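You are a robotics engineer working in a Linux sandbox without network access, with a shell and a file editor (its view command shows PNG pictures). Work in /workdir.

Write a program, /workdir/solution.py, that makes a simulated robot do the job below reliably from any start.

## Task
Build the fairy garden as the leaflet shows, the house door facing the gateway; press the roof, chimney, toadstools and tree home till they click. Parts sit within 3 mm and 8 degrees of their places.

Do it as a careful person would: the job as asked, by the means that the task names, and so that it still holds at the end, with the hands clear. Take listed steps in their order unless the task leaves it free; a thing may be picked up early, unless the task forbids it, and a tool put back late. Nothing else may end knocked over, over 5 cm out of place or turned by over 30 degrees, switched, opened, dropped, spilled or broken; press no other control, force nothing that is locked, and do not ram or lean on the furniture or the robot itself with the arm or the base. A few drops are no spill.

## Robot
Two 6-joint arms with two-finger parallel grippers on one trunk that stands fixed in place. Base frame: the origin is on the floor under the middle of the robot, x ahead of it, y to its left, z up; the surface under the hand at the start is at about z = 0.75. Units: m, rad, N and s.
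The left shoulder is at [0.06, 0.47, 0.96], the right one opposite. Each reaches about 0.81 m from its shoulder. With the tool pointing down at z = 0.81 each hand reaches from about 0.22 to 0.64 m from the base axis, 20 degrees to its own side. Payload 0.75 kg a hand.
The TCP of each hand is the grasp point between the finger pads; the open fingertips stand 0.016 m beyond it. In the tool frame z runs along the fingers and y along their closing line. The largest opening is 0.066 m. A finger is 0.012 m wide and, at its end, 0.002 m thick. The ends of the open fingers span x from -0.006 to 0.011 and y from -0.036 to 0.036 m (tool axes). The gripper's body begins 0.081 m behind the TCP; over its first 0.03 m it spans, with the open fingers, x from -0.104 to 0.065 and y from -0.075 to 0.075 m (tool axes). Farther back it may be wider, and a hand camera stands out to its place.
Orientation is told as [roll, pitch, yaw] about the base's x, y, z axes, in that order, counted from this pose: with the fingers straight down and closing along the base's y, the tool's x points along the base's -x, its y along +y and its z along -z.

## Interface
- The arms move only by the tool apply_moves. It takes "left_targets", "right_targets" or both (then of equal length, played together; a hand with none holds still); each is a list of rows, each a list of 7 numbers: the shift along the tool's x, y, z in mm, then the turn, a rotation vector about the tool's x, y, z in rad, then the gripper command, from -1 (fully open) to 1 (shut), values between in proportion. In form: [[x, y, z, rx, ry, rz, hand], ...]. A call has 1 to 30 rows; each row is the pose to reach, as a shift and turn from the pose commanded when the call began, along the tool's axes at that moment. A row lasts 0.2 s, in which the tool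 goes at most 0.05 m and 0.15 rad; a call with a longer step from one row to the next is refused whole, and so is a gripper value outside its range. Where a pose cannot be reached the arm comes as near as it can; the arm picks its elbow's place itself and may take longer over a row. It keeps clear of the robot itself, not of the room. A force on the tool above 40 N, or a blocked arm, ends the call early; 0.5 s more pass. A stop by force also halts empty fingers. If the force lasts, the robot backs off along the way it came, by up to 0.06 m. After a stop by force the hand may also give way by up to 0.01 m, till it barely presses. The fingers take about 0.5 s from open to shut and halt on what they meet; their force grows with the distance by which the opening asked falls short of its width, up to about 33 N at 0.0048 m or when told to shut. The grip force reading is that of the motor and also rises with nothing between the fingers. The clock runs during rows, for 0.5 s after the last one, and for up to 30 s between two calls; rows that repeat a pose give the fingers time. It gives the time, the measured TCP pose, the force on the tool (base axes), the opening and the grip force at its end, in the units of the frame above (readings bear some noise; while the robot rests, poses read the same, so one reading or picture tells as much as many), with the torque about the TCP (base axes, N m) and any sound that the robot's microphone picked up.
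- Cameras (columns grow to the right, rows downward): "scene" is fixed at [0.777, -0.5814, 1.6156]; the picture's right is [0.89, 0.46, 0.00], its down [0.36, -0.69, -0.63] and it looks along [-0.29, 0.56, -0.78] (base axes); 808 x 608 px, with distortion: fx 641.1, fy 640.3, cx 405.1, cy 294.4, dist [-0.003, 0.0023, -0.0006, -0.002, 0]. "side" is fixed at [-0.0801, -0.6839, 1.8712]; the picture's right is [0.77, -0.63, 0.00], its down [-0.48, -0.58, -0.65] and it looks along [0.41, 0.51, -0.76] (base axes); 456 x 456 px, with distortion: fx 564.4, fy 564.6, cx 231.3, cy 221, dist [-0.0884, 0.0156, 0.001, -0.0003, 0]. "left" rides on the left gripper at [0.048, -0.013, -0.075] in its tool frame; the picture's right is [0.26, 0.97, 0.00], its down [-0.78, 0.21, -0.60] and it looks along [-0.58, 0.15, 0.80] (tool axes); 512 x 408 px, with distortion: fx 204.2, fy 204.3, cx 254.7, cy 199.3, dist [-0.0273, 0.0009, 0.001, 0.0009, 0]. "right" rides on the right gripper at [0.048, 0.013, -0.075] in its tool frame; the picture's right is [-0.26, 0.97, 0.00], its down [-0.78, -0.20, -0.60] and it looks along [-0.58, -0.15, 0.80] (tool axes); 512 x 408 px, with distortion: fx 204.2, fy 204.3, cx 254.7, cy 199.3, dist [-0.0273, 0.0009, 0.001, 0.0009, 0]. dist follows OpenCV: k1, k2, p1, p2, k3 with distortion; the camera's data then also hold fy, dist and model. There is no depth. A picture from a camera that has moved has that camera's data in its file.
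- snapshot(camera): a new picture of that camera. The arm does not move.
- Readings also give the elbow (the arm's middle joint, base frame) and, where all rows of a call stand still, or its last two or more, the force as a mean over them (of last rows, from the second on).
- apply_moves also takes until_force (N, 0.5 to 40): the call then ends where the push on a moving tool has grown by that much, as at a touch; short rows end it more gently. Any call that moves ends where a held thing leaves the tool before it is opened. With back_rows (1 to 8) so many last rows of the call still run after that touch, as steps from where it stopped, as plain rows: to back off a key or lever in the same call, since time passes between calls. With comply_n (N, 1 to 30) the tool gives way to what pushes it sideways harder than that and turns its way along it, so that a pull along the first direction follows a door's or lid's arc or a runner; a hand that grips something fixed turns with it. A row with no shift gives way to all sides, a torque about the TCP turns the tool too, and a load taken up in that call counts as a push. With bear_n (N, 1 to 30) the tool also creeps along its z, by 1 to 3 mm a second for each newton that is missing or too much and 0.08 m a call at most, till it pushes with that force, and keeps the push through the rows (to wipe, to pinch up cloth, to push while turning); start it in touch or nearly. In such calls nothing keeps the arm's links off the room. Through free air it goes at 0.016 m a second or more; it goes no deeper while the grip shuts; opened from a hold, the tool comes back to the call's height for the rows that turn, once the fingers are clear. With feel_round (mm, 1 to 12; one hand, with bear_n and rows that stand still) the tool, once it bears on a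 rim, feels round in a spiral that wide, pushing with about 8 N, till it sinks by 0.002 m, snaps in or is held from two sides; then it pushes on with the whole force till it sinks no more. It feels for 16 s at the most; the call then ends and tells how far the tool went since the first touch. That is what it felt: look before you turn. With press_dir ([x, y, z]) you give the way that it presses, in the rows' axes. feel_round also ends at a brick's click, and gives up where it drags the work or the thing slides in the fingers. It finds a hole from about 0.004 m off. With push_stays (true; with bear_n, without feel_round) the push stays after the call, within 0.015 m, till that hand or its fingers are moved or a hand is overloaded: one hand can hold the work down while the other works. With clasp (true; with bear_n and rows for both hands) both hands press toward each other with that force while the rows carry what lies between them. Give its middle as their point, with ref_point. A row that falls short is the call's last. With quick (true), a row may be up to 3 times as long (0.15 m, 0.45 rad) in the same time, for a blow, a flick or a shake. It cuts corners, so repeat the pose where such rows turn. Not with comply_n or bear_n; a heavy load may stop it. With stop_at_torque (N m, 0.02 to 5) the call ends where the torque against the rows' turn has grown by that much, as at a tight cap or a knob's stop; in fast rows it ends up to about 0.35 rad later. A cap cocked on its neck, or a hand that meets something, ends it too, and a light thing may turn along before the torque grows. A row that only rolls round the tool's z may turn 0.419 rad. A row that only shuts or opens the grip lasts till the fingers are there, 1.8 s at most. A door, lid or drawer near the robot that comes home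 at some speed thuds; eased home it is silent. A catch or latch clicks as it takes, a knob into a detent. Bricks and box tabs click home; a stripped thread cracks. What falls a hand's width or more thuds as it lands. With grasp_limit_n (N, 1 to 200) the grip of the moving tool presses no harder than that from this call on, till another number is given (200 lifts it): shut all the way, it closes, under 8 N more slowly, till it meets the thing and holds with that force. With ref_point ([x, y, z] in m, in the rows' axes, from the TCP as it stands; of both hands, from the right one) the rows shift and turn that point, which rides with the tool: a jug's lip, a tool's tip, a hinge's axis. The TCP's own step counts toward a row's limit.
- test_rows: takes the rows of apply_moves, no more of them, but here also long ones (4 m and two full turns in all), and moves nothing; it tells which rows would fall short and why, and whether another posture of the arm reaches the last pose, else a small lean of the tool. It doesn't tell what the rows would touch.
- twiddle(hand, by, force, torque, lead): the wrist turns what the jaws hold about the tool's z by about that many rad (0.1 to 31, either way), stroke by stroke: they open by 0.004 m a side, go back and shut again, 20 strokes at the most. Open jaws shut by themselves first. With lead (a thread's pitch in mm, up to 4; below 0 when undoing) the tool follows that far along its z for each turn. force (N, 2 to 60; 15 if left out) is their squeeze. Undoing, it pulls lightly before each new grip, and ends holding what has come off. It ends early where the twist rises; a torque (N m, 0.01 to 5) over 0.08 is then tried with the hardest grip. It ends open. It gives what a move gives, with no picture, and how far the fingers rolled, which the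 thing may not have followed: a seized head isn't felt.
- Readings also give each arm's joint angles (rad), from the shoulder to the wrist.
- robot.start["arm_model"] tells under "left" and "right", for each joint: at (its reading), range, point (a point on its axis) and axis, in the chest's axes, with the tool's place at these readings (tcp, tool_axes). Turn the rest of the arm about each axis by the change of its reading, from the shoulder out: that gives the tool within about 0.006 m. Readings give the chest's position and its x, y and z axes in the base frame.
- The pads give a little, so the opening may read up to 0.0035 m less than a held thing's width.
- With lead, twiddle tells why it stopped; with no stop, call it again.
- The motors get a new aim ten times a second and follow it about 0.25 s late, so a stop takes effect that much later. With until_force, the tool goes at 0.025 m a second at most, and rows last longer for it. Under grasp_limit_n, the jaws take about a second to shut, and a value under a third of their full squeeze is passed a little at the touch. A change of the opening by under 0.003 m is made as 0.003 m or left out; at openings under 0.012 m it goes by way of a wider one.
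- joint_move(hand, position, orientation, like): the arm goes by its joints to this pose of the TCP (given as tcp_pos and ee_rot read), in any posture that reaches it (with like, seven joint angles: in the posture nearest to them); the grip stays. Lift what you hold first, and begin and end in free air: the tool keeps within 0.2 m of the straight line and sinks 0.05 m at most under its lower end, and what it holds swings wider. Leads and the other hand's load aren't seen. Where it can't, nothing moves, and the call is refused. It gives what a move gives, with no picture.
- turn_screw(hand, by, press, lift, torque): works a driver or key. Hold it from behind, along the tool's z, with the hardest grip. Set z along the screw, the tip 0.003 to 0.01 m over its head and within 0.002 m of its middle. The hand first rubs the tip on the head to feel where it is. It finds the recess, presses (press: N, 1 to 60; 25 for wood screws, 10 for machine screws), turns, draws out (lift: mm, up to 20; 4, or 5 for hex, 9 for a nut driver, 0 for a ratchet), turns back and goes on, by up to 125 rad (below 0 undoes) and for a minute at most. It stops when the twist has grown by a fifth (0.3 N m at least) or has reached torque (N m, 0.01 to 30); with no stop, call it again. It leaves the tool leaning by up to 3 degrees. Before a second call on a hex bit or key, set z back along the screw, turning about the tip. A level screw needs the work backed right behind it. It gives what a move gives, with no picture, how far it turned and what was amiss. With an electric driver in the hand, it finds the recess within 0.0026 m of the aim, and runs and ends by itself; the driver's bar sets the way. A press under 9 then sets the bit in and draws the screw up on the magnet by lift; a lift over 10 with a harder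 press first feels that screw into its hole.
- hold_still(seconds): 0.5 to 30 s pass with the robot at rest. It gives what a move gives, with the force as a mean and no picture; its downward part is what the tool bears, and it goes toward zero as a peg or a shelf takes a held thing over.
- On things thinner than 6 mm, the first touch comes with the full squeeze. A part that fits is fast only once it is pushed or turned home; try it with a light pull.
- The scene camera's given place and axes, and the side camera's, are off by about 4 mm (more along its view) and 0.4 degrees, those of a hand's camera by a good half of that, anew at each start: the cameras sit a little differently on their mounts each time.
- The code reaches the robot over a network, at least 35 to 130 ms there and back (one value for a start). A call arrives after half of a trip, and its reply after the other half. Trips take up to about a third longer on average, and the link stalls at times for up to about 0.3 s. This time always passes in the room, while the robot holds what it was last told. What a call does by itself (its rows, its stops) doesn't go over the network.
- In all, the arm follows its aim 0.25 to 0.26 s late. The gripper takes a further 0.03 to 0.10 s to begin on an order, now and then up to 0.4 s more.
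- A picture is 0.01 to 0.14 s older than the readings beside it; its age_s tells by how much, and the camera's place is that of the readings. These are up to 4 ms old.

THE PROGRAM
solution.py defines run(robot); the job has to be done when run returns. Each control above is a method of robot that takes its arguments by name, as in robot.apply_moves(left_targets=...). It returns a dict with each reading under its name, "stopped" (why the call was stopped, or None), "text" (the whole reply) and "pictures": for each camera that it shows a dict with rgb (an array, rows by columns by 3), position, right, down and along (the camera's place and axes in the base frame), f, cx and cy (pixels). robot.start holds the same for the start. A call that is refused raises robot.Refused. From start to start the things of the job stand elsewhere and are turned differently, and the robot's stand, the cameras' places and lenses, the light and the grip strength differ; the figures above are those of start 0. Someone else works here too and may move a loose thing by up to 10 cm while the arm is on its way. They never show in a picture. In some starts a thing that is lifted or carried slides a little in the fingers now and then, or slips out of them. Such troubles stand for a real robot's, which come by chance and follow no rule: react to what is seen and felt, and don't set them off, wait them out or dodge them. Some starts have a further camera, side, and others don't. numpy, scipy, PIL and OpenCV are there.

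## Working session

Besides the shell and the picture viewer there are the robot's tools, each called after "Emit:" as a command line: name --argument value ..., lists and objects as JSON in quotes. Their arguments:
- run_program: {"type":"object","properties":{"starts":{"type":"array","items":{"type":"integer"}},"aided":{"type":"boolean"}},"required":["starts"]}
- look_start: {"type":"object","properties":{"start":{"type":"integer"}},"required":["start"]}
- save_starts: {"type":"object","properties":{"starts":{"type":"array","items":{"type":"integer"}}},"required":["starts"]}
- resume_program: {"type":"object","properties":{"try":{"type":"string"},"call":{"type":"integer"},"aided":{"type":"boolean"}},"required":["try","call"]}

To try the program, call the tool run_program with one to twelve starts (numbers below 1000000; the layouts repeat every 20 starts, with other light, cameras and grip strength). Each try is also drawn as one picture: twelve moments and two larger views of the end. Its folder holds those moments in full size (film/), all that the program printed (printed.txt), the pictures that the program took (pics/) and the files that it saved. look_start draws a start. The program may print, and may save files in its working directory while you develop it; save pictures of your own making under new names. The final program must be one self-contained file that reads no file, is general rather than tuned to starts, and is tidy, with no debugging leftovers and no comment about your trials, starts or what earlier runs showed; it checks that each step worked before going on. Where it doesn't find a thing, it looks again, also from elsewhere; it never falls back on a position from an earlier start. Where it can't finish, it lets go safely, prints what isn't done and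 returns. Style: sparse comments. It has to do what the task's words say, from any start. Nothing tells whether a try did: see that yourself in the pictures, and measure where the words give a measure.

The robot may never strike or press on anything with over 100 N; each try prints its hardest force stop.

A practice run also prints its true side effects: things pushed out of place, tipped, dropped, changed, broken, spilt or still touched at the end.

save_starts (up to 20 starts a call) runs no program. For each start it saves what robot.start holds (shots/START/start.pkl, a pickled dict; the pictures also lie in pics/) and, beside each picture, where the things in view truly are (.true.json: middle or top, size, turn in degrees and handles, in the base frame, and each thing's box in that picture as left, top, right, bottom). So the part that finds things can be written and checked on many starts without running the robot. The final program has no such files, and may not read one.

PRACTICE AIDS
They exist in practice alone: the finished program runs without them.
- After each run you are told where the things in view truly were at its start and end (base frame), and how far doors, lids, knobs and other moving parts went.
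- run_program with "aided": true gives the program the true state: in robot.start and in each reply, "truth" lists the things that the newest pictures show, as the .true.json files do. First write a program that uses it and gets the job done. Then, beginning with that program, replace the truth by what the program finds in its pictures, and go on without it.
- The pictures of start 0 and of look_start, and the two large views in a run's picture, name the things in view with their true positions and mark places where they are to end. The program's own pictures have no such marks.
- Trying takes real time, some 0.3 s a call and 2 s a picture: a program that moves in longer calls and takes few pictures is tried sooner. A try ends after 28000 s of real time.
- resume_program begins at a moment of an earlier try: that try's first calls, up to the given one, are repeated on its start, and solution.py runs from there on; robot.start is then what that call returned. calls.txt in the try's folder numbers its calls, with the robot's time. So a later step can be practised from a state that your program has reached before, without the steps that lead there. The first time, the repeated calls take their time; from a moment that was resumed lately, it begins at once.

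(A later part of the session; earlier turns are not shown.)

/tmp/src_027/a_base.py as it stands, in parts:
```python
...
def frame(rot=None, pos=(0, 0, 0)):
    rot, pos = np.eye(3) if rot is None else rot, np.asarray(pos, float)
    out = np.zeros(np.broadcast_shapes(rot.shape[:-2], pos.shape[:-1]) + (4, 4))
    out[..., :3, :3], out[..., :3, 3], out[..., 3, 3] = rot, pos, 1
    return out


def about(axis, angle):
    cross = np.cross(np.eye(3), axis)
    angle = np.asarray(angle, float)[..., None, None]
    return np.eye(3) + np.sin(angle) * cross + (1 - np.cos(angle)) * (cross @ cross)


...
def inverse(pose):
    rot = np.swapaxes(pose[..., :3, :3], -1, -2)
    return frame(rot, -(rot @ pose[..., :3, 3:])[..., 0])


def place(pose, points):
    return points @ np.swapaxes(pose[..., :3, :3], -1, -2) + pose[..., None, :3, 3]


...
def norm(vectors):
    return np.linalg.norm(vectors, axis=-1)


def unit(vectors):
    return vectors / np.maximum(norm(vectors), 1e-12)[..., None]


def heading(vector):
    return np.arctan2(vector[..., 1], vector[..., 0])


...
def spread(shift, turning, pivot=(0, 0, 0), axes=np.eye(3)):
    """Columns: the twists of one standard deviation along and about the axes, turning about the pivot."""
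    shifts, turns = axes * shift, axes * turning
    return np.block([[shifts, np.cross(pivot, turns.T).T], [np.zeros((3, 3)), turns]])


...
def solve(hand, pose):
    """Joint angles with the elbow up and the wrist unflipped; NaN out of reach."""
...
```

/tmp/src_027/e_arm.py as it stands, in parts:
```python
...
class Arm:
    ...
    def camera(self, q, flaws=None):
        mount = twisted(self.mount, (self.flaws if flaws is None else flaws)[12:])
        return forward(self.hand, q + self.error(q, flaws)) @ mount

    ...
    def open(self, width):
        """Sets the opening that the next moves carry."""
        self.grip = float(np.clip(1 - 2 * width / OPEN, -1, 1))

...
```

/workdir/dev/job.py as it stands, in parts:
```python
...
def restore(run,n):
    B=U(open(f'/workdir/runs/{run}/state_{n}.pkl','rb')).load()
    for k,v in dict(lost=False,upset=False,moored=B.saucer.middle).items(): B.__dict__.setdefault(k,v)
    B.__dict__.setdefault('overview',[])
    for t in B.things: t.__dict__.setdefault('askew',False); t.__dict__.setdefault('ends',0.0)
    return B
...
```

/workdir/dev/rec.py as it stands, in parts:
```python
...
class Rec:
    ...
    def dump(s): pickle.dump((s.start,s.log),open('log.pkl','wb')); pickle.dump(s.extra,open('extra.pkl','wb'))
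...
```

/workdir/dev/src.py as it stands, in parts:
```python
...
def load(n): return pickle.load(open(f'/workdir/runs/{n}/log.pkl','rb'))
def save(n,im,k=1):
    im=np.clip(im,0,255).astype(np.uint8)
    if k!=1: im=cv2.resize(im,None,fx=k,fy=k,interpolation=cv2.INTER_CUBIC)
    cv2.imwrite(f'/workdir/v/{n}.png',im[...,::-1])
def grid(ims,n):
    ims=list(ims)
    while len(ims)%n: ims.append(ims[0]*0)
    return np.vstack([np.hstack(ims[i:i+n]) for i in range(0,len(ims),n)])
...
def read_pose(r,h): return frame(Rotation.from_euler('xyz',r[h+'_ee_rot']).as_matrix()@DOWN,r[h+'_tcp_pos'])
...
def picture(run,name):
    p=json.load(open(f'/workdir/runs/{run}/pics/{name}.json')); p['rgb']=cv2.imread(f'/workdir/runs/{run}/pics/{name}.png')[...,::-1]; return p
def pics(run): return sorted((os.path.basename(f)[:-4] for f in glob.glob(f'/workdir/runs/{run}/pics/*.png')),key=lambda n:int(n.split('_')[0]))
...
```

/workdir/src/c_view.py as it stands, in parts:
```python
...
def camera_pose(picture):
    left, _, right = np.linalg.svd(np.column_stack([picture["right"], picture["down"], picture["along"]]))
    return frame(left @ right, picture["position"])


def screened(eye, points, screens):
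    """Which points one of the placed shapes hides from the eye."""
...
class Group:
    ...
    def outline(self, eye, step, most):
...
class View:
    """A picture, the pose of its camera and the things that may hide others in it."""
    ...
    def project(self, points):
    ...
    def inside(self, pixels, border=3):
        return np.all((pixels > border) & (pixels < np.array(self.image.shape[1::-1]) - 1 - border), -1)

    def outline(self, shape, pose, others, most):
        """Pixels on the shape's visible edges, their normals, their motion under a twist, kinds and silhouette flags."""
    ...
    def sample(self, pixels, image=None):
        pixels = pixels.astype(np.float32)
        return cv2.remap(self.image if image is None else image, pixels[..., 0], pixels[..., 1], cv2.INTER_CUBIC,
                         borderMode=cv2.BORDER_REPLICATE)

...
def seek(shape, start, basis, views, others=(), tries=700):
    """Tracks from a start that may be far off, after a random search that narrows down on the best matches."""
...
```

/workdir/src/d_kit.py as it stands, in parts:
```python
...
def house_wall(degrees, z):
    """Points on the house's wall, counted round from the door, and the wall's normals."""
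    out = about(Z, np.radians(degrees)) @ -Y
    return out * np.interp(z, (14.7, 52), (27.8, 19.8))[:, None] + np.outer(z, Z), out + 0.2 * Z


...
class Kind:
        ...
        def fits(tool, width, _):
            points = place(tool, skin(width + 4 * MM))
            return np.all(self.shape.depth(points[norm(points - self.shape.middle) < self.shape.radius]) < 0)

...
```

Emit:
resume_program --try "028_start73" --call 978 --aided true

```text
start 73: the program ran to its end; ended at 1760 s after 4 calls; force stops 0; side effects: garden fence is still touched; picture: runs/030_start73/film.png
truly, at the start (base frame, m): garden saucer middle [0.553, 0.147, 0.767], turned -91.0 degrees; pot house middle [0.314, 0.059, 0.777], turned -17.0 degrees; round stepping stone middle [0.678, -0.274, 0.758], turned 84.0 degrees; square stepping stone middle [0.505, -0.017, 0.758], turned -14.0 degrees; three-sided stepping stone middle [0.393, 0.044, 0.758], turned -87.0 degrees; little flower pot middle [0.429, -0.057, 0.769], turned -151.0 degrees; fence panel middle [0.466, 0.422, 0.78], turned -89.0 degrees; fence panel middle [0.511, 0.422, 0.78], turned -89.0 degrees; fence panel middle [0.556, 0.423, 0.78], turned -89.0 degrees; garden gateway middle [0.601, 0.424, 0.798], turned -89.0 degrees; house roof middle [0.628, -0.189, 0.768], turned 62.0 degrees; chimney middle [0.372, 0.241, 0.756], turned 103.0 degrees; tall stalk middle [0.358, 0.284, 0.757], turned -105.0 degrees; red toadstool cap middle [0.446, -0.199, 0.76], turned 81.0 degrees; short stalk middle [0.394, 0.484, 0.757], turned -123.0 degrees; orange toadstool cap middle [0.289, -0.093, 0.759], turned 96.0 degrees
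truly, at the end (base frame, m): garden saucer middle [0.38, 0.028, 0.767], turned -95.0 degrees; pot house middle [0.44, 0.048, 0.798], turned 48.0 degrees; round stepping stone middle [0.384, 0.053, 0.779], turned 108.0 degrees; square stepping stone middle [0.347, 0.053, 0.779], turned -6.0 degrees; three-sided stepping stone middle [0.266, 0.237, 0.758], turned -172.0 degrees; little flower pot middle [0.349, -0.015, 0.79], turned 143.0 degrees; fence panel middle [0.299, -0.033, 0.79], turned -52.0 degrees; fence panel middle [0.349, -0.068, 0.79], turned -18.0 degrees; fence panel middle [0.549, 0.425, 0.789], turned -89.0 degrees; garden gateway middle [0.592, 0.419, 0.805], turned -97.0 degrees; house roof middle [0.44, 0.048, 0.837], turned 77.0 degrees; chimney middle [0.44, 0.048, 0.861], turned -166.0 degrees; tall stalk middle [0.446, -0.02, 0.799], turned -146.0 degrees; red toadstool cap middle [0.446, -0.02, 0.83], turned -180.0 degrees; short stalk middle [0.405, -0.056, 0.79], turned -140.0 degrees; orange toadstool cap middle [0.405, -0.056, 0.811], turned 60.0 degrees
```

```bash
cd /workdir && cat runs/030*/x.txt
```

```text
s 1756.5 [556.6 422.4 798.2] [-0.037, -0.018, -1.571] [0.4, 0.2, 1.5] 0.0187 0.1 [(555.0, 423.0, 780.0, -89.0, 0), (600.0, 424.0, 798.0, -89.0, 0)]
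c 1757.6 [554.1 423.8 794.2] [-0.047, -0.01, -1.567] [2.5, -1.0, 0.3] 0.005 27.4 [(554.0, 424.0, 781.0, -89.0, 0), (596.0, 419.0, 798.0, -97.0, 0)]
up 1758.4 [551.5 424.2 793.5] [-0.061, -0.009, -1.567] [6.3, 0.0, -4.7] 0.005 27.6 [(551.0, 424.0, 781.0, -89.0, 0), (593.0, 419.0, 799.0, -97.0, 0)]
up 1759.2 [549.8 424.6 795.1] [-0.073, -0.009, -1.568] [8.9, 0.6, -3.6] 0.005 27.5 [(549.0, 424.0, 782.0, -89.0, 1), (591.0, 419.0, 800.0, -97.0, 1)]
up 1760.0 [549.3 424.6 801. ] [-0.078, -0.007, -1.567] [10.0, -0.6, -10.7] 0.005 28.5 [(549.0, 424.0, 788.0, -89.0, 3), (593.0, 419.0, 805.0, -97.0, 4)]
```

```bash
cd /workdir && export OMP_NUM_THREADS=1 OPENBLAS_NUM_THREADS=1 && cat src/b_shape.py | sed -n 1,107p && cat > dev/t2.py <<'E'
from src import *
# mean unrolled wall from all recorded views
import collections
acc=0;wt=1e-9; data=[]
deg,zs=np.meshgrid(np.arange(0,360,2),np.arange(16,51))
for d in sorted(glob.glob('/workdir/runs/02[78]*')):
    run=d.split('/')[-1]; s,L=load(run); names=[n for n in pics(run) if n[:3]!='000']; snaps=[c for c in L if c['name']=='snapshot']; seen=set()
    for name,views,start,pose,score,count,sur in pickle.load(open(d+'/fits.pkl','rb')):
        n,P=views[0]
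        if name!='house' or score<0.55 or len(views)>1 or n in seen or count<120: continue
        t=[t for t in snaps[n-1]['r'].get('truth') or [] if t['name']=='pot house']
        if not t or abs(t[0]['centre'][2]-0.777)>0.001 and abs(t[0]['centre'][2]-0.798)>0.0005: continue
        if norm(P[:3,3]-pose[:3,3])>0.3: continue
        seen.add(n); data.append((run,n,names[n-1],P,pose,t[0]['yaw']))
pickle.dump(data,open('/workdir/dev/house.pkl','wb')); print(len(data))
for run,n,pic,P,pose,yaw in data:
    v=View(picture(run,pic),P); T=frame(about(Z,np.radians(yaw)),pose[:3,3])
    p,nr=house_wall(deg.ravel(),zs.ravel()); p=place(T,p*MM); nr=unit(nr@T[:3,:3].T)
    f=np.sum(unit(v.eye-p)*nr,1).reshape(deg.shape); px=v.project(p).reshape(*deg.shape,2)
    red=np.log(v.sample(px)[...,0].clip(0)+5); dark=np.clip((np.percentile(red,85,axis=0)-red)/0.6,0,1)
    w=(f>0.4)*f*v.inside(px)*(norm(v.eye-pose[:3,3])<0.2); acc=acc+dark*w; wt=wt+w
M=np.roll(acc/wt,90,1)
save('a',np.dstack([M[::-1]*255]*3),7)
E
python dev/t2.py
```

```text
# ---------------------------------------------------------------- shapes (given in mm)

ANY, DARK, GREEN = range(3)


def polygon(radius, sides=20, centre=(0, 0), phase=0.0):
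    angles = phase + np.arange(sides) * 2 * np.pi / sides
    return centre + radius * np.c_[np.cos(angles), np.sin(angles)]


def level(outline, z):
    return np.c_[outline, np.full(len(outline), z)]


def lathe(*rings, sides=20, centre=(0, 0), phase=0.0):
    return np.vstack([level(polygon(radius, sides, centre, phase), z) for radius, z in rings])


def box(xs, ys, zs):
    return np.array(list(product(xs, ys, zs)), float)


def marks(outline, z, kind, outward=0.0, upward=1.0):
    """Edges round a level outline that show from where the normal (outward, upward) faces."""
    start = level(outline, z) * MM
    end = np.roll(start, -1, 0)
    out = unit(np.cross(end - start, Z))
    normal = outward * out + upward * Z
    return np.column_stack([start, end, normal, normal, out, np.ones(len(out)), np.full(len(out), kind)])


def painted(points, normals):
    """Edges round a dark patch; its points run anticlockwise as seen from outside."""
    start = points * MM
    end = np.roll(start, -1, 0)
    return np.column_stack([start, end, normals, normals, unit(np.cross(end - start, normals)),
                            np.ones(len(end)), np.full(len(end), DARK)])


def slab(lower, upper, step):
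    """Points over the faces of a block between two level rectangles (xs, ys, z)."""
    corners = np.array([box(xs, ys, [z]) for xs, ys, z in (lower, upper)]).reshape(2, 2, 2, 3)
    counts = [int(np.abs(np.diff(corners, axis=k)).max() / step) + 2 for k in range(3)]
    shares = np.array([s for s in product(*(np.linspace(0, 1, n) for n in counts)) if 0 in s or 1 in s])
    return np.einsum("ni,nj,nk,ijkl->nl", *(np.c_[1 - s, s] for s in shares.T), corners)


class Shape:
    """A union of convex pieces, with further marks on it; its solids are what the arms keep clear of."""

    def __init__(self, pieces, extra=(), plain=True, solids=None):
        planes, edges = [], list(extra)
        for piece in pieces:
            hull = ConvexHull(piece * MM)
            normals = hull.equations[:, :3]
            face, corner = np.nonzero(hull.neighbors > np.arange(len(normals))[:, None])
            first, second = normals[face], normals[hull.neighbors[face, corner]]
            bend = np.sum(first * second, 1)
            ends = [hull.points[hull.simplices[face, (corner + k) % 3]] for k in (1, 2)]
            if plain:
                edges.append(np.column_stack([*ends, first, second, unit(first + second), bend < 0.75,
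                                              np.full(len(bend), ANY)])[bend < 0.99999])
            planes.append(np.unique(hull.equations.round(6), axis=0))
        self.pieces = [piece * MM for piece in pieces]
        self.solids = [solid * MM for solid in solids or pieces]
        self.corners = np.vstack(self.pieces)
        self.middle = (self.corners.min(0) + self.corners.max(0)) / 2
        self.radius = norm(self.corners - self.middle).max()
        self.detail = 260 if self.radius < 0.1 else 600
        self.planes = np.vstack(planes)
        self.starts = np.cumsum([0] + [len(p) for p in planes[:-1]])
        self.edges = np.vstack(edges)

    def depth(self, points):
        """How far each point lies inside."""
        return -np.maximum.reduceat(points @ self.planes[:, :3].T + self.planes[:, 3], self.starts, -1).min(-1)

    def crossed(self, origins, rays, near=0.0, far=1.0, margin=0.0):
        """Whether each origin + t * ray, near < t < far, passes through the shape."""
        height = (origins @ self.planes[:, :3].T + self.planes[:, 3] - margin).astype(np.float32)
        rate = (rays @ self.planes[:, :3].T).astype(np.float32)
        meet = -height / np.where(rate == 0, np.float32(1e-9), rate)
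        enter = np.maximum.reduceat(np.where(rate < 0, meet, np.float32(near)), self.starts, 1)
        leave = np.minimum.reduceat(np.where(rate < 0, np.float32(far), meet), self.starts, 1)
        return np.any(np.maximum(enter, near) < np.minimum(leave, far), 1)

    def outline(self, eye, step, most):
        """Points on the edges that show from the eye: place, direction, outward side, kind, and if on the silhouette."""
        start, end, first, second, out = (self.edges[:, k:k + 3] for k in range(0, 15, 3))
        sight = eye - start
        front = np.c_[np.sum(sight * first, 1), np.sum(sight * second, 1)] > 0
        rim = front[:, 0] != front[:, 1]
        shown = rim | front[:, 0] & (self.edges[:, 15] > 0)
        density = np.where(self.edges[:, 16] == GREEN, 0.2, 1)
        length = np.cumsum(shown * density * norm(np.cross(end - start, sight)) / np.sum(sight ** 2, 1))
        count = int(np.clip(length[-1] / step, 12, most))
        along = (np.arange(count) + 0.5) * length[-1] / count
        k = np.searchsorted(length, along)
        share = (length[k] - along) / np.maximum(np.diff(length, prepend=0)[k], 1e-12)
        points = end[k] + (start[k] - end[k]) * share[:, None]
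        lifted = points + out[k] * 0.0002
        painted = np.all(first[k] == second[k], 1)
        seen = painted | ~self.crossed(lifted, eye - lifted)
        outer = rim[k] & ~self.crossed(lifted, lifted - eye)
        return [a[seen] for a in (points, unit(end - start)[k], out[k], self.edges[k, 16].astype(int), outer)]
398
```

View /workdir/v/a.png

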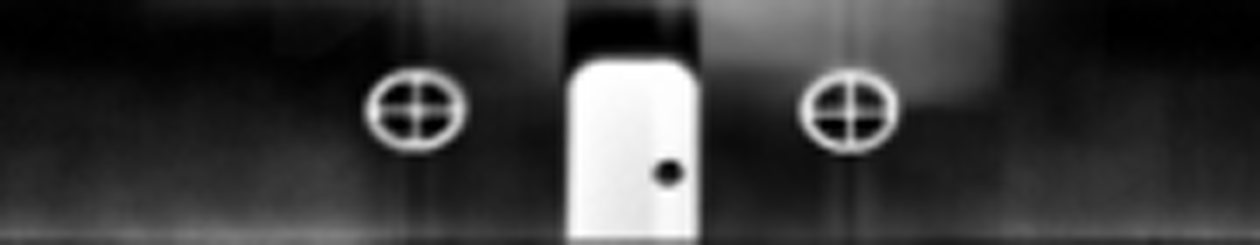

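```bash
cd /workdir && export OMP_NUM_THREADS=1 OPENBLAS_NUM_THREADS=1 && cat > dev/t3.py <<'E'
from src import *
def door_votes(view, pose, others):
    """For each turn of the house by 2 degrees, how well the blue door and the windows' dark frames show on its wall."""
    degrees, heights = np.meshgrid(np.arange(0, 360, 2), np.arange(18, 47))
    aside = 180 - np.abs(180 - degrees)
    across, up = (aside - 62) / 2.4, heights - 34.7
    frames = (np.hypot(across, up) < 5.9) & ((np.hypot(across, up) > 4.6) | (np.minimum(np.abs(across), np.abs(up)) < 0.5))
    points, normals = house_wall(degrees.ravel(), heights.ravel())
    points, normals = place(pose, points * MM), normals @ pose[:3, :3].T
    pixels, facing = view.project(points), np.sum(unit(view.eye - points) * normals, 1)
    shown = np.interp(facing, (0.15, 0.45), (0, 1)) * view.inside(pixels) * ~screened(view.eye, points, view.screens + others)
    wall, shown = np.log(view.sample(pixels.reshape(*degrees.shape, 2)).clip(0) + 5), shown.reshape(degrees.shape)
    blue = wall[..., 2] - wall[..., 0]
    blue = np.clip((blue - np.percentile(blue[shown >= shown.max() / 2], 30)) / 0.4 - 0.5, 0, 1)
    lines = np.clip(cv2.morphologyEx(wall[..., 0], cv2.MORPH_BLACKHAT, np.ones((5, 5))) / 0.4, 0, 1)
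    lines, frames = (cv2.GaussianBlur(np.float32(each), (0, 0), 1) for each in (lines, frames))
    pairs = ((aside < 19) & (heights < 42), 2 * blue - 1), (6 * frames, lines - 0.35 * frames.max())
    return sum(np.array([np.sum(np.roll(pattern, k, 1) * shown * seen) for k in range(180)]) for pattern, seen in pairs)
if __name__=='__main__':
  data=pickle.load(open('/workdir/dev/house.pkl','rb')); out=[]
  for run,n,pic,P,pose,yaw in data:
    v=View(picture(run,pic),P); T=frame(pos=pose[:3,3]); votes=door_votes(v,T,[])
    k=votes.argmax(); riv=np.roll(votes,-k)[8:-7].max(); err=(2*k-yaw+180)%360-180
    el=np.degrees(np.arcsin(unit(v.eye-pose[:3,3]-0.03*Z)[2]))
    out.append((err,votes[k],votes[k]-riv,el,norm(v.eye-pose[:3,3]),pose[2,3]>0.76))
    if abs(err)>8 and votes[k]-riv>12: print(run,n,round(err),votes[k].round(),riv.round(),el.round())
  o=np.array(out)
  for m in (5,10,20,30,50):
    s=o[:,2]>m; print(m,s.sum(),(np.abs(o[s,0])>8).sum(),np.percentile(np.abs(o[s,0]),[50,90,99]))
E
python dev/t3.py
```

```text
5 353 0 [1. 2. 4.]
10 352 0 [1. 2. 4.]
20 349 0 [1. 2. 4.]
30 339 0 [1. 2. 4.]
50 320 0 [1. 2. 4.]
```

```bash
cd /workdir && for d in runs/02[78]*; do awk '/===== house/,/===== roof/' $d/dev.txt | grep " at \| left [TF]" | tail -2 | sed 's/.*\(at\|left [A-Za-z]*\) \(.*\) | true-est.* yaw \([-0-9]*\) .*/\2 => \3/' | tr '\n' ' ' | cut -c1-150; echo; done; awk '/===== tall/,/===== short/' runs/028_start66/dev.txt | cut -c1-150 | head -42
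```

```text
[0.0 0.0] [0.1 1.3 1.6 2.4 -2.2 -3.6] => 4 0.82 [-0.9 0.0 -0.2 5.9 16.6 8.2] => 5 

[0.0 0.0] [-0.2 -0.6 1.3 6.0 -10.3 3.2] => 5 0.78 [-0.7 -0.5 -0.2 -0.6 16.0 9.3] => 5 

[0.0 0.0] [0.3 -0.5 1.0 9.4 -6.8 -4.3] => 6 0.77 [-0.9 -0.6 -0.6 -4.4 16.4 10.0] => 6 

[0.0 0.0] [0.6 2.1 2.6 1.4 -12.3 9.9] => 5 0.81 [-0.1 -0.3 -0.4 0.2 0.3 24.8] => 6 

[0.0 0.0] [-0.7 0.6 -0.1 0.4 -3.3 3.5] => 5 0.85 [-1.0 0.6 -0.5 20.1 0.2 35.1] => 10 

[0.0 0.0] [1.1 1.8 4.7 1.6 -0.6 -7.0] => 3 0.82 [-1.0 -0.0 0.3 -4.1 0.9 -5.6] => 3 

[0.0 0.0] [0.6 1.3 2.9 7.7 16.8 -9.9] => 4 0.84 [-0.6 -0.5 0.1 3.1 8.2 -6.2] => 4 

[0.0 0.0] [-1.0 -1.3 1.0 -0.2 0.8 -2.3] => 6 0.84 [-0.0 -0.6 -0.4 -8.9 9.7 22.9] => 6 

[0.0 0.0] [0.2 0.4 2.2 2.7 1.0 -3.3] => 5 0.82 [-0.3 -0.4 -0.2 4.9 -4.3 5.7] => 5 

[0.0 0.0] [0.9 1.0 1.3 13.2 1.5 -6.9] => 2 0.83 [0.1 -0.5 -0.7 17.7 4.3 -14.6] => 2 

[1.2 0.0] [0.3 1.9 1.0 6.6 -7.4 13.3] => 6 0.82 [-0.8 -0.1 -0.2 1.6 18.7 5.6] => 5 

[0.0 0.0] [-0.7 0.2 1.1 7.4 2.7 3.2] => 5 0.77 [-0.8 0.2 -0.5 1.7 14.3 -2.1] => 5 

[0.0 0.0] [0.3 -0.3 1.4 3.2 -3.3 -2.1] => 5 0.78 [-0.6 -0.6 -0.4 1.2 22.6 1.0] => 5 

[0.0 0.0] [0.2 0.5 2.4 -14.5 -2.0 -11.5] => 5 0.85 [-0.4 -0.8 -0.1 -3.9 9.3 10.3] => 5 

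[0.0 0.0] [0.3 -0.9 1.6 -34.1 -26.3 -11.8] => 143 0.70 [0.2 0.7 -0.6 -0.2 -1.6 22.5] => 143 

[0.0 0.0] [-1.3 -0.1 -0.5 11.7 25.1 3.2] => -28 0.69 [-0.1 -1.0 -0.2 -13.5 10.5 1.9] => -28 

[0.0 0.0] [-0.4 0.1 -0.4 0.4 2.8 0.5] => 7 0.87 [-0.4 0.0 -0.2 -9.7 10.6 11.4] => 7 

[0.0 0.0] [1.7 1.8 3.0 11.3 -6.6 -3.7] => -18 0.82 [-0.5 -0.2 -0.6 8.7 1.3 -12.6] => -19 

[0.0 0.0] [-0.7 0.8 1.1 2.8 2.7 3.9] => 4 0.83 [-0.5 0.1 -0.3 4.9 18.1 -8.7] => 5 

[-1.2 0.0] [-0.7 -1.1 0.3 16.1 -2.4 -7.8] => 7 0.78 [-0.6 -0.3 -0.3 2.8 -1.2 15.5] => 6 

 422 p96  ===== tall stalk clock 634.80 cpu 68
 425 p97  study tall stalk 1.49/2 1.47/2
 425 p97    ends 0.08 0.74 0.66
 428 p98    ends 0.21 0.79 0.66
 428 p98  direct tall stalk left 2.20 left 0.0 0.5 right inf 0.0
 431 p99    aim 0.68 [0.5 0.3 -0.9]
 439 p99  pick tall stalk left tilt 35.22 off [-1.4 -3.3 -2.8 -2.8 3.4 -5.0] width 13.50 14.80
 445 p101   ends 0.30 0.78 0.69
 445 p101   ends 0.35 0.83 0.78
 445 p101   in hand 0.83 [3.4 0.8 -0.1 -0.3 -20.2 0.2] [0.0 0.0 0.0]
 451 p103   in hand 0.79 [2.0 0.4 -0.7 0.2 -17.9 -0.5] [0.0 0.0 0.0]
 454 p103   at [0.0 0.0] [0.2 1.3 0.4 3.8 8.4 -7.2] | true-est [0.4 -1.2 0.4] yaw -98 tilt 1 z 31.0
 457 p103   in [0.4 -2.2 7.9 -13.0 7.2 -11.8] [-1.8 2.0 4.5]
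 465 p105   in hand 0.77 [1.7 0.5 -0.6 -3.0 -26.0 4.1] [0.0 0.0 0.0]
 466 p105   at [0.0 0.0] [1.2 -2.1 2.5 -1.4 -9.4 -8.6] | true-est [0.1 -0.7 0.2] yaw -95 tilt 1 z 33.0
 469 p105   in [0.7 -1.9 6.9 -0.7 -11.2 -8.0] [-2.0 2.3 4.1]
 478 p107   in hand 0.77 [1.7 0.4 -0.5 -1.6 -25.5 2.3] [0.0 0.0 0.0]
 479 p107   at [0.0 0.0] [-0.5 2.0 1.0 5.0 4.7 -1.8] | true-est [1.1 -0.4 0.8] yaw -94 tilt 1 z 31.0
 482 p107   in [1.4 -1.9 7.5 -6.5 -6.7 -13.3] [-2.6 4.2 4.4]
 490 p109   in hand 0.78 [1.9 0.4 -0.9 -0.8 -25.8 1.0] [0.0 0.0 0.0]
 492 p109   at [1.2 0.0] [-0.4 -0.1 0.2 0.0 4.0 -3.0] | true-est [0.1 -0.6 0.5] yaw -94 tilt 1 z 31.0
 495 p109   in [0.5 -0.7 5.8 1.6 -2.6 -7.4] [-4.5 3.9 7.4]
 502 p111   in hand 0.78 [1.5 0.1 -0.8 1.8 -30.1 -2.6] [0.0 0.0 0.0]
 504 p111   at [0.0 1.2] [0.0 1.9 -0.6 5.8 -4.8 -5.6] | true-est [0.1 -0.6 0.3] yaw -94 tilt 1 z 30.0
 507 p111   in [0.9 -1.2 6.6 -8.4 -10.1 -17.2] [-3.5 5.9 6.7]
 514 p113   in hand 0.79 [1.4 0.2 -0.4 0.6 -35.4 -1.2] [0.0 0.0 0.0]
 517 p113   at [-1.2 0.0] [-0.2 1.2 1.0 12.6 -5.9 -4.6] | true-est [1.1 -0.2 0.8] yaw -92 tilt 1 z 32.0
 520 p113   in [0.1 -0.7 6.1 3.1 -8.9 -2.3] [-2.4 2.0 4.9]
 529 p115   in hand 0.79 [2.2 -0.0 -0.9 1.1 -26.6 -1.7] [0.0 0.0 0.0]
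 531 p115   at [-0.0 -1.2] [-0.6 -0.1 1.0 -5.5 13.0 2.6] | true-est [0.1 -0.5 0.7] yaw -92 tilt 0 z 32.0
 534 p115   in [0.3 -0.9 5.8 -1.0 4.7 1.3] [-4.6 8.5 8.0]
 542 p117   in hand 0.78 [1.4 -0.2 -0.7 3.2 -33.4 -4.6] [0.0 0.0 0.0]
 544 p117   at [1.9 1.1] [0.4 -0.5 2.0 -4.8 -6.9 -7.9] | true-est [0.9 -0.9 0.7] yaw -92 tilt 1 z 32.0
 547 p117   in [3.1 -0.9 8.0 -7.9 -16.4 -11.3] [-3.5 5.9 5.7]
 555 p119   in hand 0.79 [1.5 -0.0 -0.7 2.4 -31.9 -3.4] [0.0 0.0 0.0]
 557 p119   at [0.1 2.2] [-0.5 -0.3 1.9 6.0 4.9 -3.6] | true-est [1.0 -0.5 -0.1] yaw -92 tilt 0 z 32.0
 560 p119   in [2.7 1.3 7.7 2.5 -12.9 -2.2] [-2.8 5.1 4.3]
 569 p121   in hand 0.79 [1.5 -0.1 -0.1 1.9 -35.4 -2.8] [0.0 0.0 0.0]
 571 p121   at [-1.9 1.1] [0.0 0.3 1.4 5.3 1.9 -0.2] | true-est [0.5 -0.9 0.4] yaw -92 tilt 0 z 32.0
 574 p121   in [-0.1 0.2 4.3 0.4 -9.6 -1.2] [-0.6 3.5 2.1]
 575 p121   press 8 3.85 [2.2 -1.9 7.6] False
 576 p121   press 11 4.04 [0.8 0.6 13.2] False
```

```bash
cd /workdir && awk '/===== roof/,/===== chim/' runs/028_start78/dev.txt | cut -c1-150 | grep -v "in hand\|study"| head -24; awk '/===== house/,/===== roof/' runs/028_start79/dev.txt | cut -c1-150 | grep -v "in hand\|study"| head -22;  awk '/===== tall/,/===== short/' runs/028_start75/dev.txt | cut -c1-150 | grep " at \| in \[\|pick"| head -22
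```

```text
 318 p76  ===== roof clock 486.40 cpu 59
 321 p77  direct roof right 2.32 left inf 0.1 right 1.2 0.4
 323 p78    aim 0.86 [0.2 -0.7 -0.1]
 331 p78  pick roof right tilt 35.73 off [0.7 -0.8 0.4 0.0 6.2 3.5] width 56.90 58.00
 346 p82    at [0.0 0.0] [-1.3 -0.5 0.1 -3.5 7.8 7.5] | true-est [-1.2 -0.2 -0.5] yaw 103 tilt 1 z 74.0
 349 p82    in [1.4 1.3 6.5 10.5 -6.5 -0.6] [-2.6 -3.1 4.8]
 361 p84    at [0.0 0.0] [0.7 0.3 0.9 7.3 -13.8 -4.2] | true-est [-1.2 0.9 -0.3] yaw 103 tilt 1 z 75.0
 364 p84    in [1.0 1.1 7.4 16.6 -18.0 -4.7] [-2.1 -2.8 4.7]
 374 p86    at [0.0 0.0] [-0.3 -0.0 1.1 9.9 6.0 -13.3] | true-est [-1.7 0.6 -0.5] yaw 102 tilt 0 z 75.0
 377 p86    in [0.4 1.1 6.6 22.5 10.3 -15.5] [-5.2 -6.3 7.5]
 388 p88    at [1.2 0.0] [-0.3 -1.2 -0.3 -13.3 -5.1 13.1] | true-est [-1.3 0.5 -0.1] yaw 104 tilt 1 z 74.0
 391 p88    in [1.4 0.5 6.4 2.8 -3.4 10.7] [-2.8 -4.3 7.2]
 402 p90    at [0.0 1.2] [-0.7 -0.2 0.9 2.2 -5.4 5.9] | true-est [-1.4 0.1 -1.3] yaw 103 tilt 1 z 74.0
 405 p90    in [0.6 2.8 8.2 13.6 -9.4 5.7] [-2.2 -3.5 5.4]
 417 p92    at [-1.2 0.0] [-1.4 0.4 0.8 7.1 12.4 15.0] | true-est [-1.3 0.8 -1.2] yaw 104 tilt 0 z 75.0
 420 p92    in [0.2 2.4 7.8 17.9 -0.3 8.1] [-1.3 -1.9 5.1]
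 432 p94    at [-0.0 -1.2] [-0.4 -0.1 -0.3 -7.3 -2.6 6.0] | true-est [-1.6 0.6 -0.0] yaw 103 tilt 1 z 75.0
 435 p94    in [-0.2 -0.5 1.2 0.3 -6.7 7.5] [-1.5 -1.4 3.4]
 436 p94    press 8 0.32 [-1.1 0.0 10.9] False
 437 p94    press 11 0.26 [-0.3 0.0 13.5] False
 438 p94    press 14 0.41 [0.2 0.2 17.9] False
 439 p94     # heard snap
 439 p94    press 17 1.36 [-3.4 -2.1 20.0] True
 445 p96    left True 0.87 [-0.2 -0.5 0.6 -0.1 0.3 -1.2] | true-est [-0.0 -0.6 0.7] yaw 104 tilt 0 z 68.0
 294 p69  ===== house clock 460.10 cpu 60
 298 p71  door 0 0.00 0.00
 300 p72  door 40 0.00 -1.06
 303 p73  door 30 7.00 -0.36
 303 p73  direct house right 0.24 left inf 0.0 right 0.0 0.1
 305 p74    aim 0.67 [0.4 -0.5 1.2]
 313 p74  pick house right tilt 13.61 off [1.1 -0.6 -1.1 -0.9 -1.6 7.0] width 46.20 46.00
 318 p76    regain 1.23 1.23 1.23 1.24 1.24 [-0.3 -1.1 3.3 -21.4 14.7 -37.7]
 325 p78    regain 1.31 1.30 1.30 1.32 1.30 [1.1 -1.2 3.2 -20.6 15.7 -42.6]
 327 p78    at [0.0 0.0] [0.1 -0.4 1.2 3.0 -4.9 -2.9] | true-est [0.4 1.2 0.8] yaw 7 tilt 1 z 31.0
 330 p78    in [0.1 0.1 6.6 5.0 -6.5 -2.8] [-2.2 -5.1 7.5]
 339 p80    regain 1.31 1.31 1.31 1.30 1.31 [0.9 -1.5 3.1 -24.7 25.2 -37.6]
 341 p80    at [0.0 0.0] [0.1 -0.8 0.5 2.2 0.8 2.8] | true-est [0.1 1.1 0.5] yaw 7 tilt 1 z 30.0
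 344 p80    in [2.2 1.9 8.5 14.2 -7.8 2.2] [0.8 0.2 3.4]
 352 p82    regain 1.33 1.34 1.33 1.35 1.32 [0.3 -1.3 3.7 -25.0 6.8 -38.3]
 354 p82    at [0.0 0.0] [-0.2 -0.4 1.6 10.8 -3.6 -2.2] | true-est [0.2 1.5 0.4] yaw 7 tilt 2 z 31.0
 357 p82    in [0.2 0.3 6.7 14.4 -4.9 -3.1] [-4.6 -5.9 6.4]
 365 p84    regain 1.28 1.28 1.28 1.29 1.27 [-0.0 -1.5 3.4 -25.2 1.4 -38.5]
 367 p84    at [1.2 0.0] [0.4 0.5 2.5 6.9 -10.0 -2.4] | true-est [0.2 0.9 0.5] yaw 7 tilt 2 z 31.0
 370 p84    in [3.1 2.0 8.0 14.6 -17.0 -2.6] [0.0 1.1 8.6]
 379 p86    regain 1.28 1.28 1.30 1.30 1.30 [-0.7 -1.7 3.6 -21.6 -16.6 -43.1]
 381 p86    at [0.0 1.2] [0.6 -0.2 0.7 10.1 -7.4 1.1] | true-est [-0.3 0.7 0.3] yaw 7 tilt 2 z 29.0
 436 p95  pick tall stalk left tilt 15.65 off [-0.3 -0.3 0.5 1.2 5.3 3.4] width 13.40 14.80
 457 p97  pick tall stalk left tilt 35.63 off [-0.3 -0.8 -2.5 -4.3 5.8 2.3] width 13.40 14.80
 471 p101   at [0.0 0.0] [-0.2 1.5 0.2 5.9 3.8 7.1] | true-est [0.1 1.0 0.6] yaw -100 tilt 0 z 30.0
 474 p101   in [1.8 -3.3 8.2 -10.6 -9.9 -5.6] [-0.9 2.4 3.6]
 484 p103   at [0.0 0.0] [0.5 0.4 1.8 1.6 9.5 11.9] | true-est [0.1 0.2 0.9] yaw -100 tilt 0 z 32.0
 487 p103   in [0.6 -1.0 7.0 -4.9 8.4 10.1] [-3.3 4.1 4.6]
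 497 p105   at [0.0 0.0] [-0.1 2.2 -0.7 11.3 -4.0 -5.7] | true-est [-0.3 0.2 0.4] yaw -101 tilt 1 z 30.0
 500 p105   in [1.0 -1.2 6.4 1.2 -12.9 -15.8] [-3.6 4.7 7.8]
 510 p107   at [1.2 0.0] [-0.5 -0.4 1.0 2.6 15.7 0.4] | true-est [-0.7 0.8 -0.2] yaw -102 tilt 0 z 31.0
 513 p107   in [1.2 -0.9 6.5 2.0 8.4 0.7] [-3.8 6.8 6.3]
 524 p109   at [0.0 1.2] [-0.4 -0.3 1.0 -1.6 4.1 -6.1] | true-est [-0.3 0.2 0.8] yaw -103 tilt 0 z 31.0
 527 p109   in [-0.3 -0.1 1.7 -6.0 3.1 -8.7] [-1.1 1.8 1.5]
```

```bash
cd /workdir && export OMP_NUM_THREADS=1 OPENBLAS_NUM_THREADS=1 && cat > dev/t4.py <<'E'
from src import *
run,h,a,b=sys.argv[1],sys.argv[2],int(sys.argv[3]),int(sys.argv[4])
s,L=load(run); prev=None; lever=float(sys.argv[5])*MM
for i in range(a,b):
    c=L[i]; r=c['r']
    if c['name']!='apply_moves': print(i,'look'); continue
    if h+'_targets' not in c['k']: continue
    P=read_pose(r,h); q=solve(h,P); tip=P[:3,3]-lever*Z if prev is None else place(P,off)[0]
    if prev is None: off=place(inverse(P),tip)[0]; prev=tip,q; print('q',q)
    print(i,len(c['k'][h+'_targets']),((tip-prev[0])/MM).round(1),((q-prev[1])*1000).round(1),np.array(r[h+'_wrist_force']))
    prev=tip,q
E
python dev/t4.py 028_start66 left 445 496 50
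```

```text
q [-1.2   1.03  0.85  0.97  1.31 -1.84]
445 4 [0. 0. 0.] [0. 0. 0. 0. 0. 0.] [ 0.1  0.  -2. ]
446 5 [-0.7  2.6 -6.9] [  0.1  -0.4  25.6   7.  -14.1 -13.4] [ 0.3 -0.5  0.4]
447 1 [ 0.2 -2.6 -0.9] [ -0.    0.9  -0.4  -0.7 -11.3  -1.8] [ 0.5 -1.2  1.5]
448 1 [-0.4 -0.4 -4.3] [-0.   5.3  2.9 -0.2 -7.6 -7.4] [ 0.1 -2.   1.5]
449 look
450 look
451 1 [-0.9  5.3 -8.1] [ 0.7 12.5  3.8  0.4  9.3 -2.8] [-3.   6.6  1.8]
452 1 [ 0.2 -2.6 -1. ] [ -0.2   1.6  -1.    0.3 -10.8  -1.6] [-0.2  0.9  0.8]
453 1 [ 0.1 -0.3 -0.5] [-0.1  4.  -6.3 -1.   2.9  0.9] [-3.4  6.7  1.6]
454 1 [ 0.1 -3.2 -0.6] [ -0.3  -2.3   5.4   1.8 -16.5  -8.4] [ 0.9 -1.5  1.4]
455 1 [-0.1 -0.4 -0.3] [-0.2  1.6 -2.6 -1.   1.  -3.4] [-0.1 -1.1  1.3]
456 1 [ 0.1  0.  -0.1] [ 0.2 -0.4  1.4  0.5 -1.  -2. ] [-1.8  2.   4.5]
457 6 [-1.3  2.   8.7] [ -2.5 -12.   -4.5  -3.7  23.4  17.4] [ 1.3 -3.8 -2.6]
458 6 [ 1.3 -0.9 15. ] [ -0.1 -16.3 -17.   -2.8  21.9  23.5] [ 0.4 -0.9 -2.3]
459 5 [-0.3  0.3 -6.1] [ -0.8   5.3  11.8   6.4 -11.6 -13.2] [ 1.7 -1.2  0.3]
460 1 [-0.3  1.3 -5.3] [ 0.3  7.8  2.5  0.7 -2.4 -2.3] [-1.   2.2  0.6]
461 1 [-0.1  0.4 -2. ] [ 0.1  2.6  1.6  0.6 -1.7 -1.1] [-0.1  2.9  1.3]
462 1 [-0.2  1.1 -4.6] [ 0.3 10.  -4.2 -0.6  2.3 -1.3] [-1.2  4.6  1.4]
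463 look
464 look
465 1 [ 1.8 -4.1 -2.8] [  0.1   3.5   5.   10.4 -22.8 -23.3] [ 0.8 -3.4  0.7]
466 1 [-0.5  0.  -1.7] [-0.   2.6 -0.9 -2.9 -0.3 -2. ] [-0.3  1.3  1.7]
467 1 [-0.   0.3 -2.4] [ 0.2  4.   0.4  0.8 -1.6 -3.6] [0.4 0.4 2.3]
468 1 [ 0.1  0.  -0.1] [-0.9 -1.4  5.6  5.7 -3.  -4.5] [-2.   2.3  4.1]
469 6 [-0.9  1.1  8.4] [ -1.3 -12.6  -3.9  -5.9  18.9  10.7] [ 3.4 -7.5 -2.3]
470 6 [ 0.6  0.6 13.6] [  3.3 -23.6  -4.5 -13.9  14.5  26.2] [ 0.   0.7 -1.1]
471 5 [-0.5 -1.3 -2.2] [  0.9  -1.3   5.9  -4.9 -13.    1.6] [ 0.3 -0.6  0.6]
472 1 [-0.2  0.4 -2.9] [-0.2  5.  -0.   0.6 -0.8 -4.2] [ 1.2 -1.3  0.5]
473 1 [ 0.2 -0.1 -1.4] [ 0.4  0.8  3.4  1.7 -4.6 -3.6] [ 1.  -1.3  1.4]
474 1 [ 0.3 -0.  -3.2] [ 0.8  4.2  2.3  1.1 -6.1 -3.9] [-0.2 -0.9  1.7]
475 1 [-1.1  3.5 -7.6] [-0.3 12.8  0.9  0.1  5.8  0. ] [-1.6  3.6  1.4]
476 look
477 look
478 1 [ 0.6 -0.7 -2.1] [-0.2  6.8 -5.   3.  -0.8 -7.1] [-2.6  6.   1.1]
479 1 [ 1.4 -3.  -1.1] [  0.1   0.8   4.4   8.8 -17.1 -11.3] [ 0.6 -0.9  0.3]
480 1 [-0.  -0.6 -0.9] [-0.4  1.5  0.5  1.4 -2.6 -5.3] [-0.2 -1.3  1.5]
481 1 [ 0.2 -0.1 -0.1] [-0.8  0.4  1.8  4.7 -1.3 -0.2] [-2.6  4.2  4.4]
482 6 [-0.3  1.8  6.9] [ -0.3 -17.8  13.    0.7   5.    8. ] [ 1.9 -5.4 -2.5]
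483 6 [ 0.8 -1.3 18.5] [  1.8 -14.2 -40.  -21.4  39.3  38.8] [-1.4  1.5 -1.2]
484 5 [ 0.4  1.1 -8.2] [  0.9  11.3   6.7   5.3 -10.5  -6. ] [ 1.1 -1.1  1. ]
485 1 [-0.2 -0.5 -3.5] [ 0.   5.2  0.8 -0.1 -6.3 -3.1] [ 0.1 -1.7  1.4]
486 1 [-0.5  0.8 -3.6] [ 0.3  6.1 -1.  -2.1  0.5 -2.3] [-0.9  0.7  0.3]
487 1 [-0.2 -0.5 -1. ] [-0.3 -0.2  3.6  0.8 -4.6 -5.6] [ 0.1 -1.4  2. ]
488 look
489 look
490 1 [-0.1  0.1 -3.3] [-0.1  6.  -0.4  1.2 -2.3 -5.4] [ 0.7 -1.9  1.1]
491 1 [-0.4  0.4 -4.2] [ 0.2  5.4  2.9 -0.1 -4.6 -7.2] [-0.2 -0.2  0.8]
492 1 [ 0.2 -0.3 -2.8] [ 0.2  4.5  0.9  2.  -5.1 -4.7] [-0.6 -1.2  2.9]
493 1 [-0.  -0.  -0.1] [-0.7  2.  -2.7  1.4  2.4 -0.1] [-2.6  0.1  4.4]
494 1 [-0.4 -0.4 -0.2] [-2.2 -0.9  5.5  6.8 -3.4 -4. ] [-4.5  3.9  7.4]
495 6 [-1.2  2.3  5.5] [ -0.2 -12.8   5.1  -6.2  11.   18. ] [ 2.3 -7.5 -2.2]
```

```bash
cd /workdir && export OMP_NUM_THREADS=1 OPENBLAS_NUM_THREADS=1 && cat > dev/t5.py <<'E'
from t3 import *
data=pickle.load(open('/workdir/dev/house.pkl','rb')); out=[]
for run,n,pic,P,pose,yaw in data:
    v=View(picture(run,pic),P); T=frame(pos=pose[:3,3])
    T=frame(pose[:3,:3]@about(Z,np.radians(yaw)-heading(pose[:3,0])),pose[:3,3])
    votes=door_votes(v,T,[]); k=votes.argmax(); riv=np.roll(votes,-k)[8:-7].max()
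    if votes[k]-riv<25: continue
    a,b,c=np.roll(votes,1-k)[:3]; ang=2*(k+(a-c)/(a-2*b+c)/2)
    f=seek(HOUSE.shape,T@frame(about(Z,0.04*np.sign(np.random.randn()))),spread(MM,np.radians([1.5,1.5,3]),0.027*Z),[v])
    out.append(((ang+180)%360-180,(np.degrees(heading(f.pose[:3,0]))-yaw+180)%360-180,votes[k]-riv,pose[2,3]>0.76))
o=np.array(out)
for s in (o[:,3]==0,o[:,3]==1,o[:,2]>100): print(s.sum(),o[s,:2].mean(0),o[s,:2].std(0),np.percentile(np.abs(o[s,:2]),95,axis=0),o[s,:2].mean(1).std())
E
python dev/t5.py
```

```text
77 [-0.27 -0.19] [0.97 1.  ] [1.85 1.5 ] 0.9354952868268228
266 [-0.57 -0.15] [1.06 0.73] [2.9  1.44] 0.7287899680513186
281 [-0.53 -0.16] [1.09 0.81] [2.86 1.46] 0.7997073341566144
```

```bash
cd /workdir && export OMP_NUM_THREADS=1 OPENBLAS_NUM_THREADS=1 && cat > dev/t6.py <<'E'
from job import *
ims=[]
for run,st,ps in (('028_start73',968,(255,256,267,271)),('028_start66',845,(194,196,199,204))):
    B=restore(run,st); names=[n for n in pics(run) if n[:3]!='000']
    for n in ps:
        p=picture(run,names[n-1]); a=B.arms[names[n-1].split('_')[1]]
        v=View(p,a.camera(solve(a.hand,camera_pose(p)@inverse(a.mount))))
        im=np.ascontiguousarray(p['rgb']); 
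        for px in v.outline(LEAFLET,B.named['leaflet'].pose,[],600)[0]: cv2.circle(im,tuple(px.astype(int)),1,(0,255,255),-1)
        ims.append(im[::-1,::-1])
save('a',grid(ims,4),0.72)
E
python dev/t6.py
```

```text
(no output)
```

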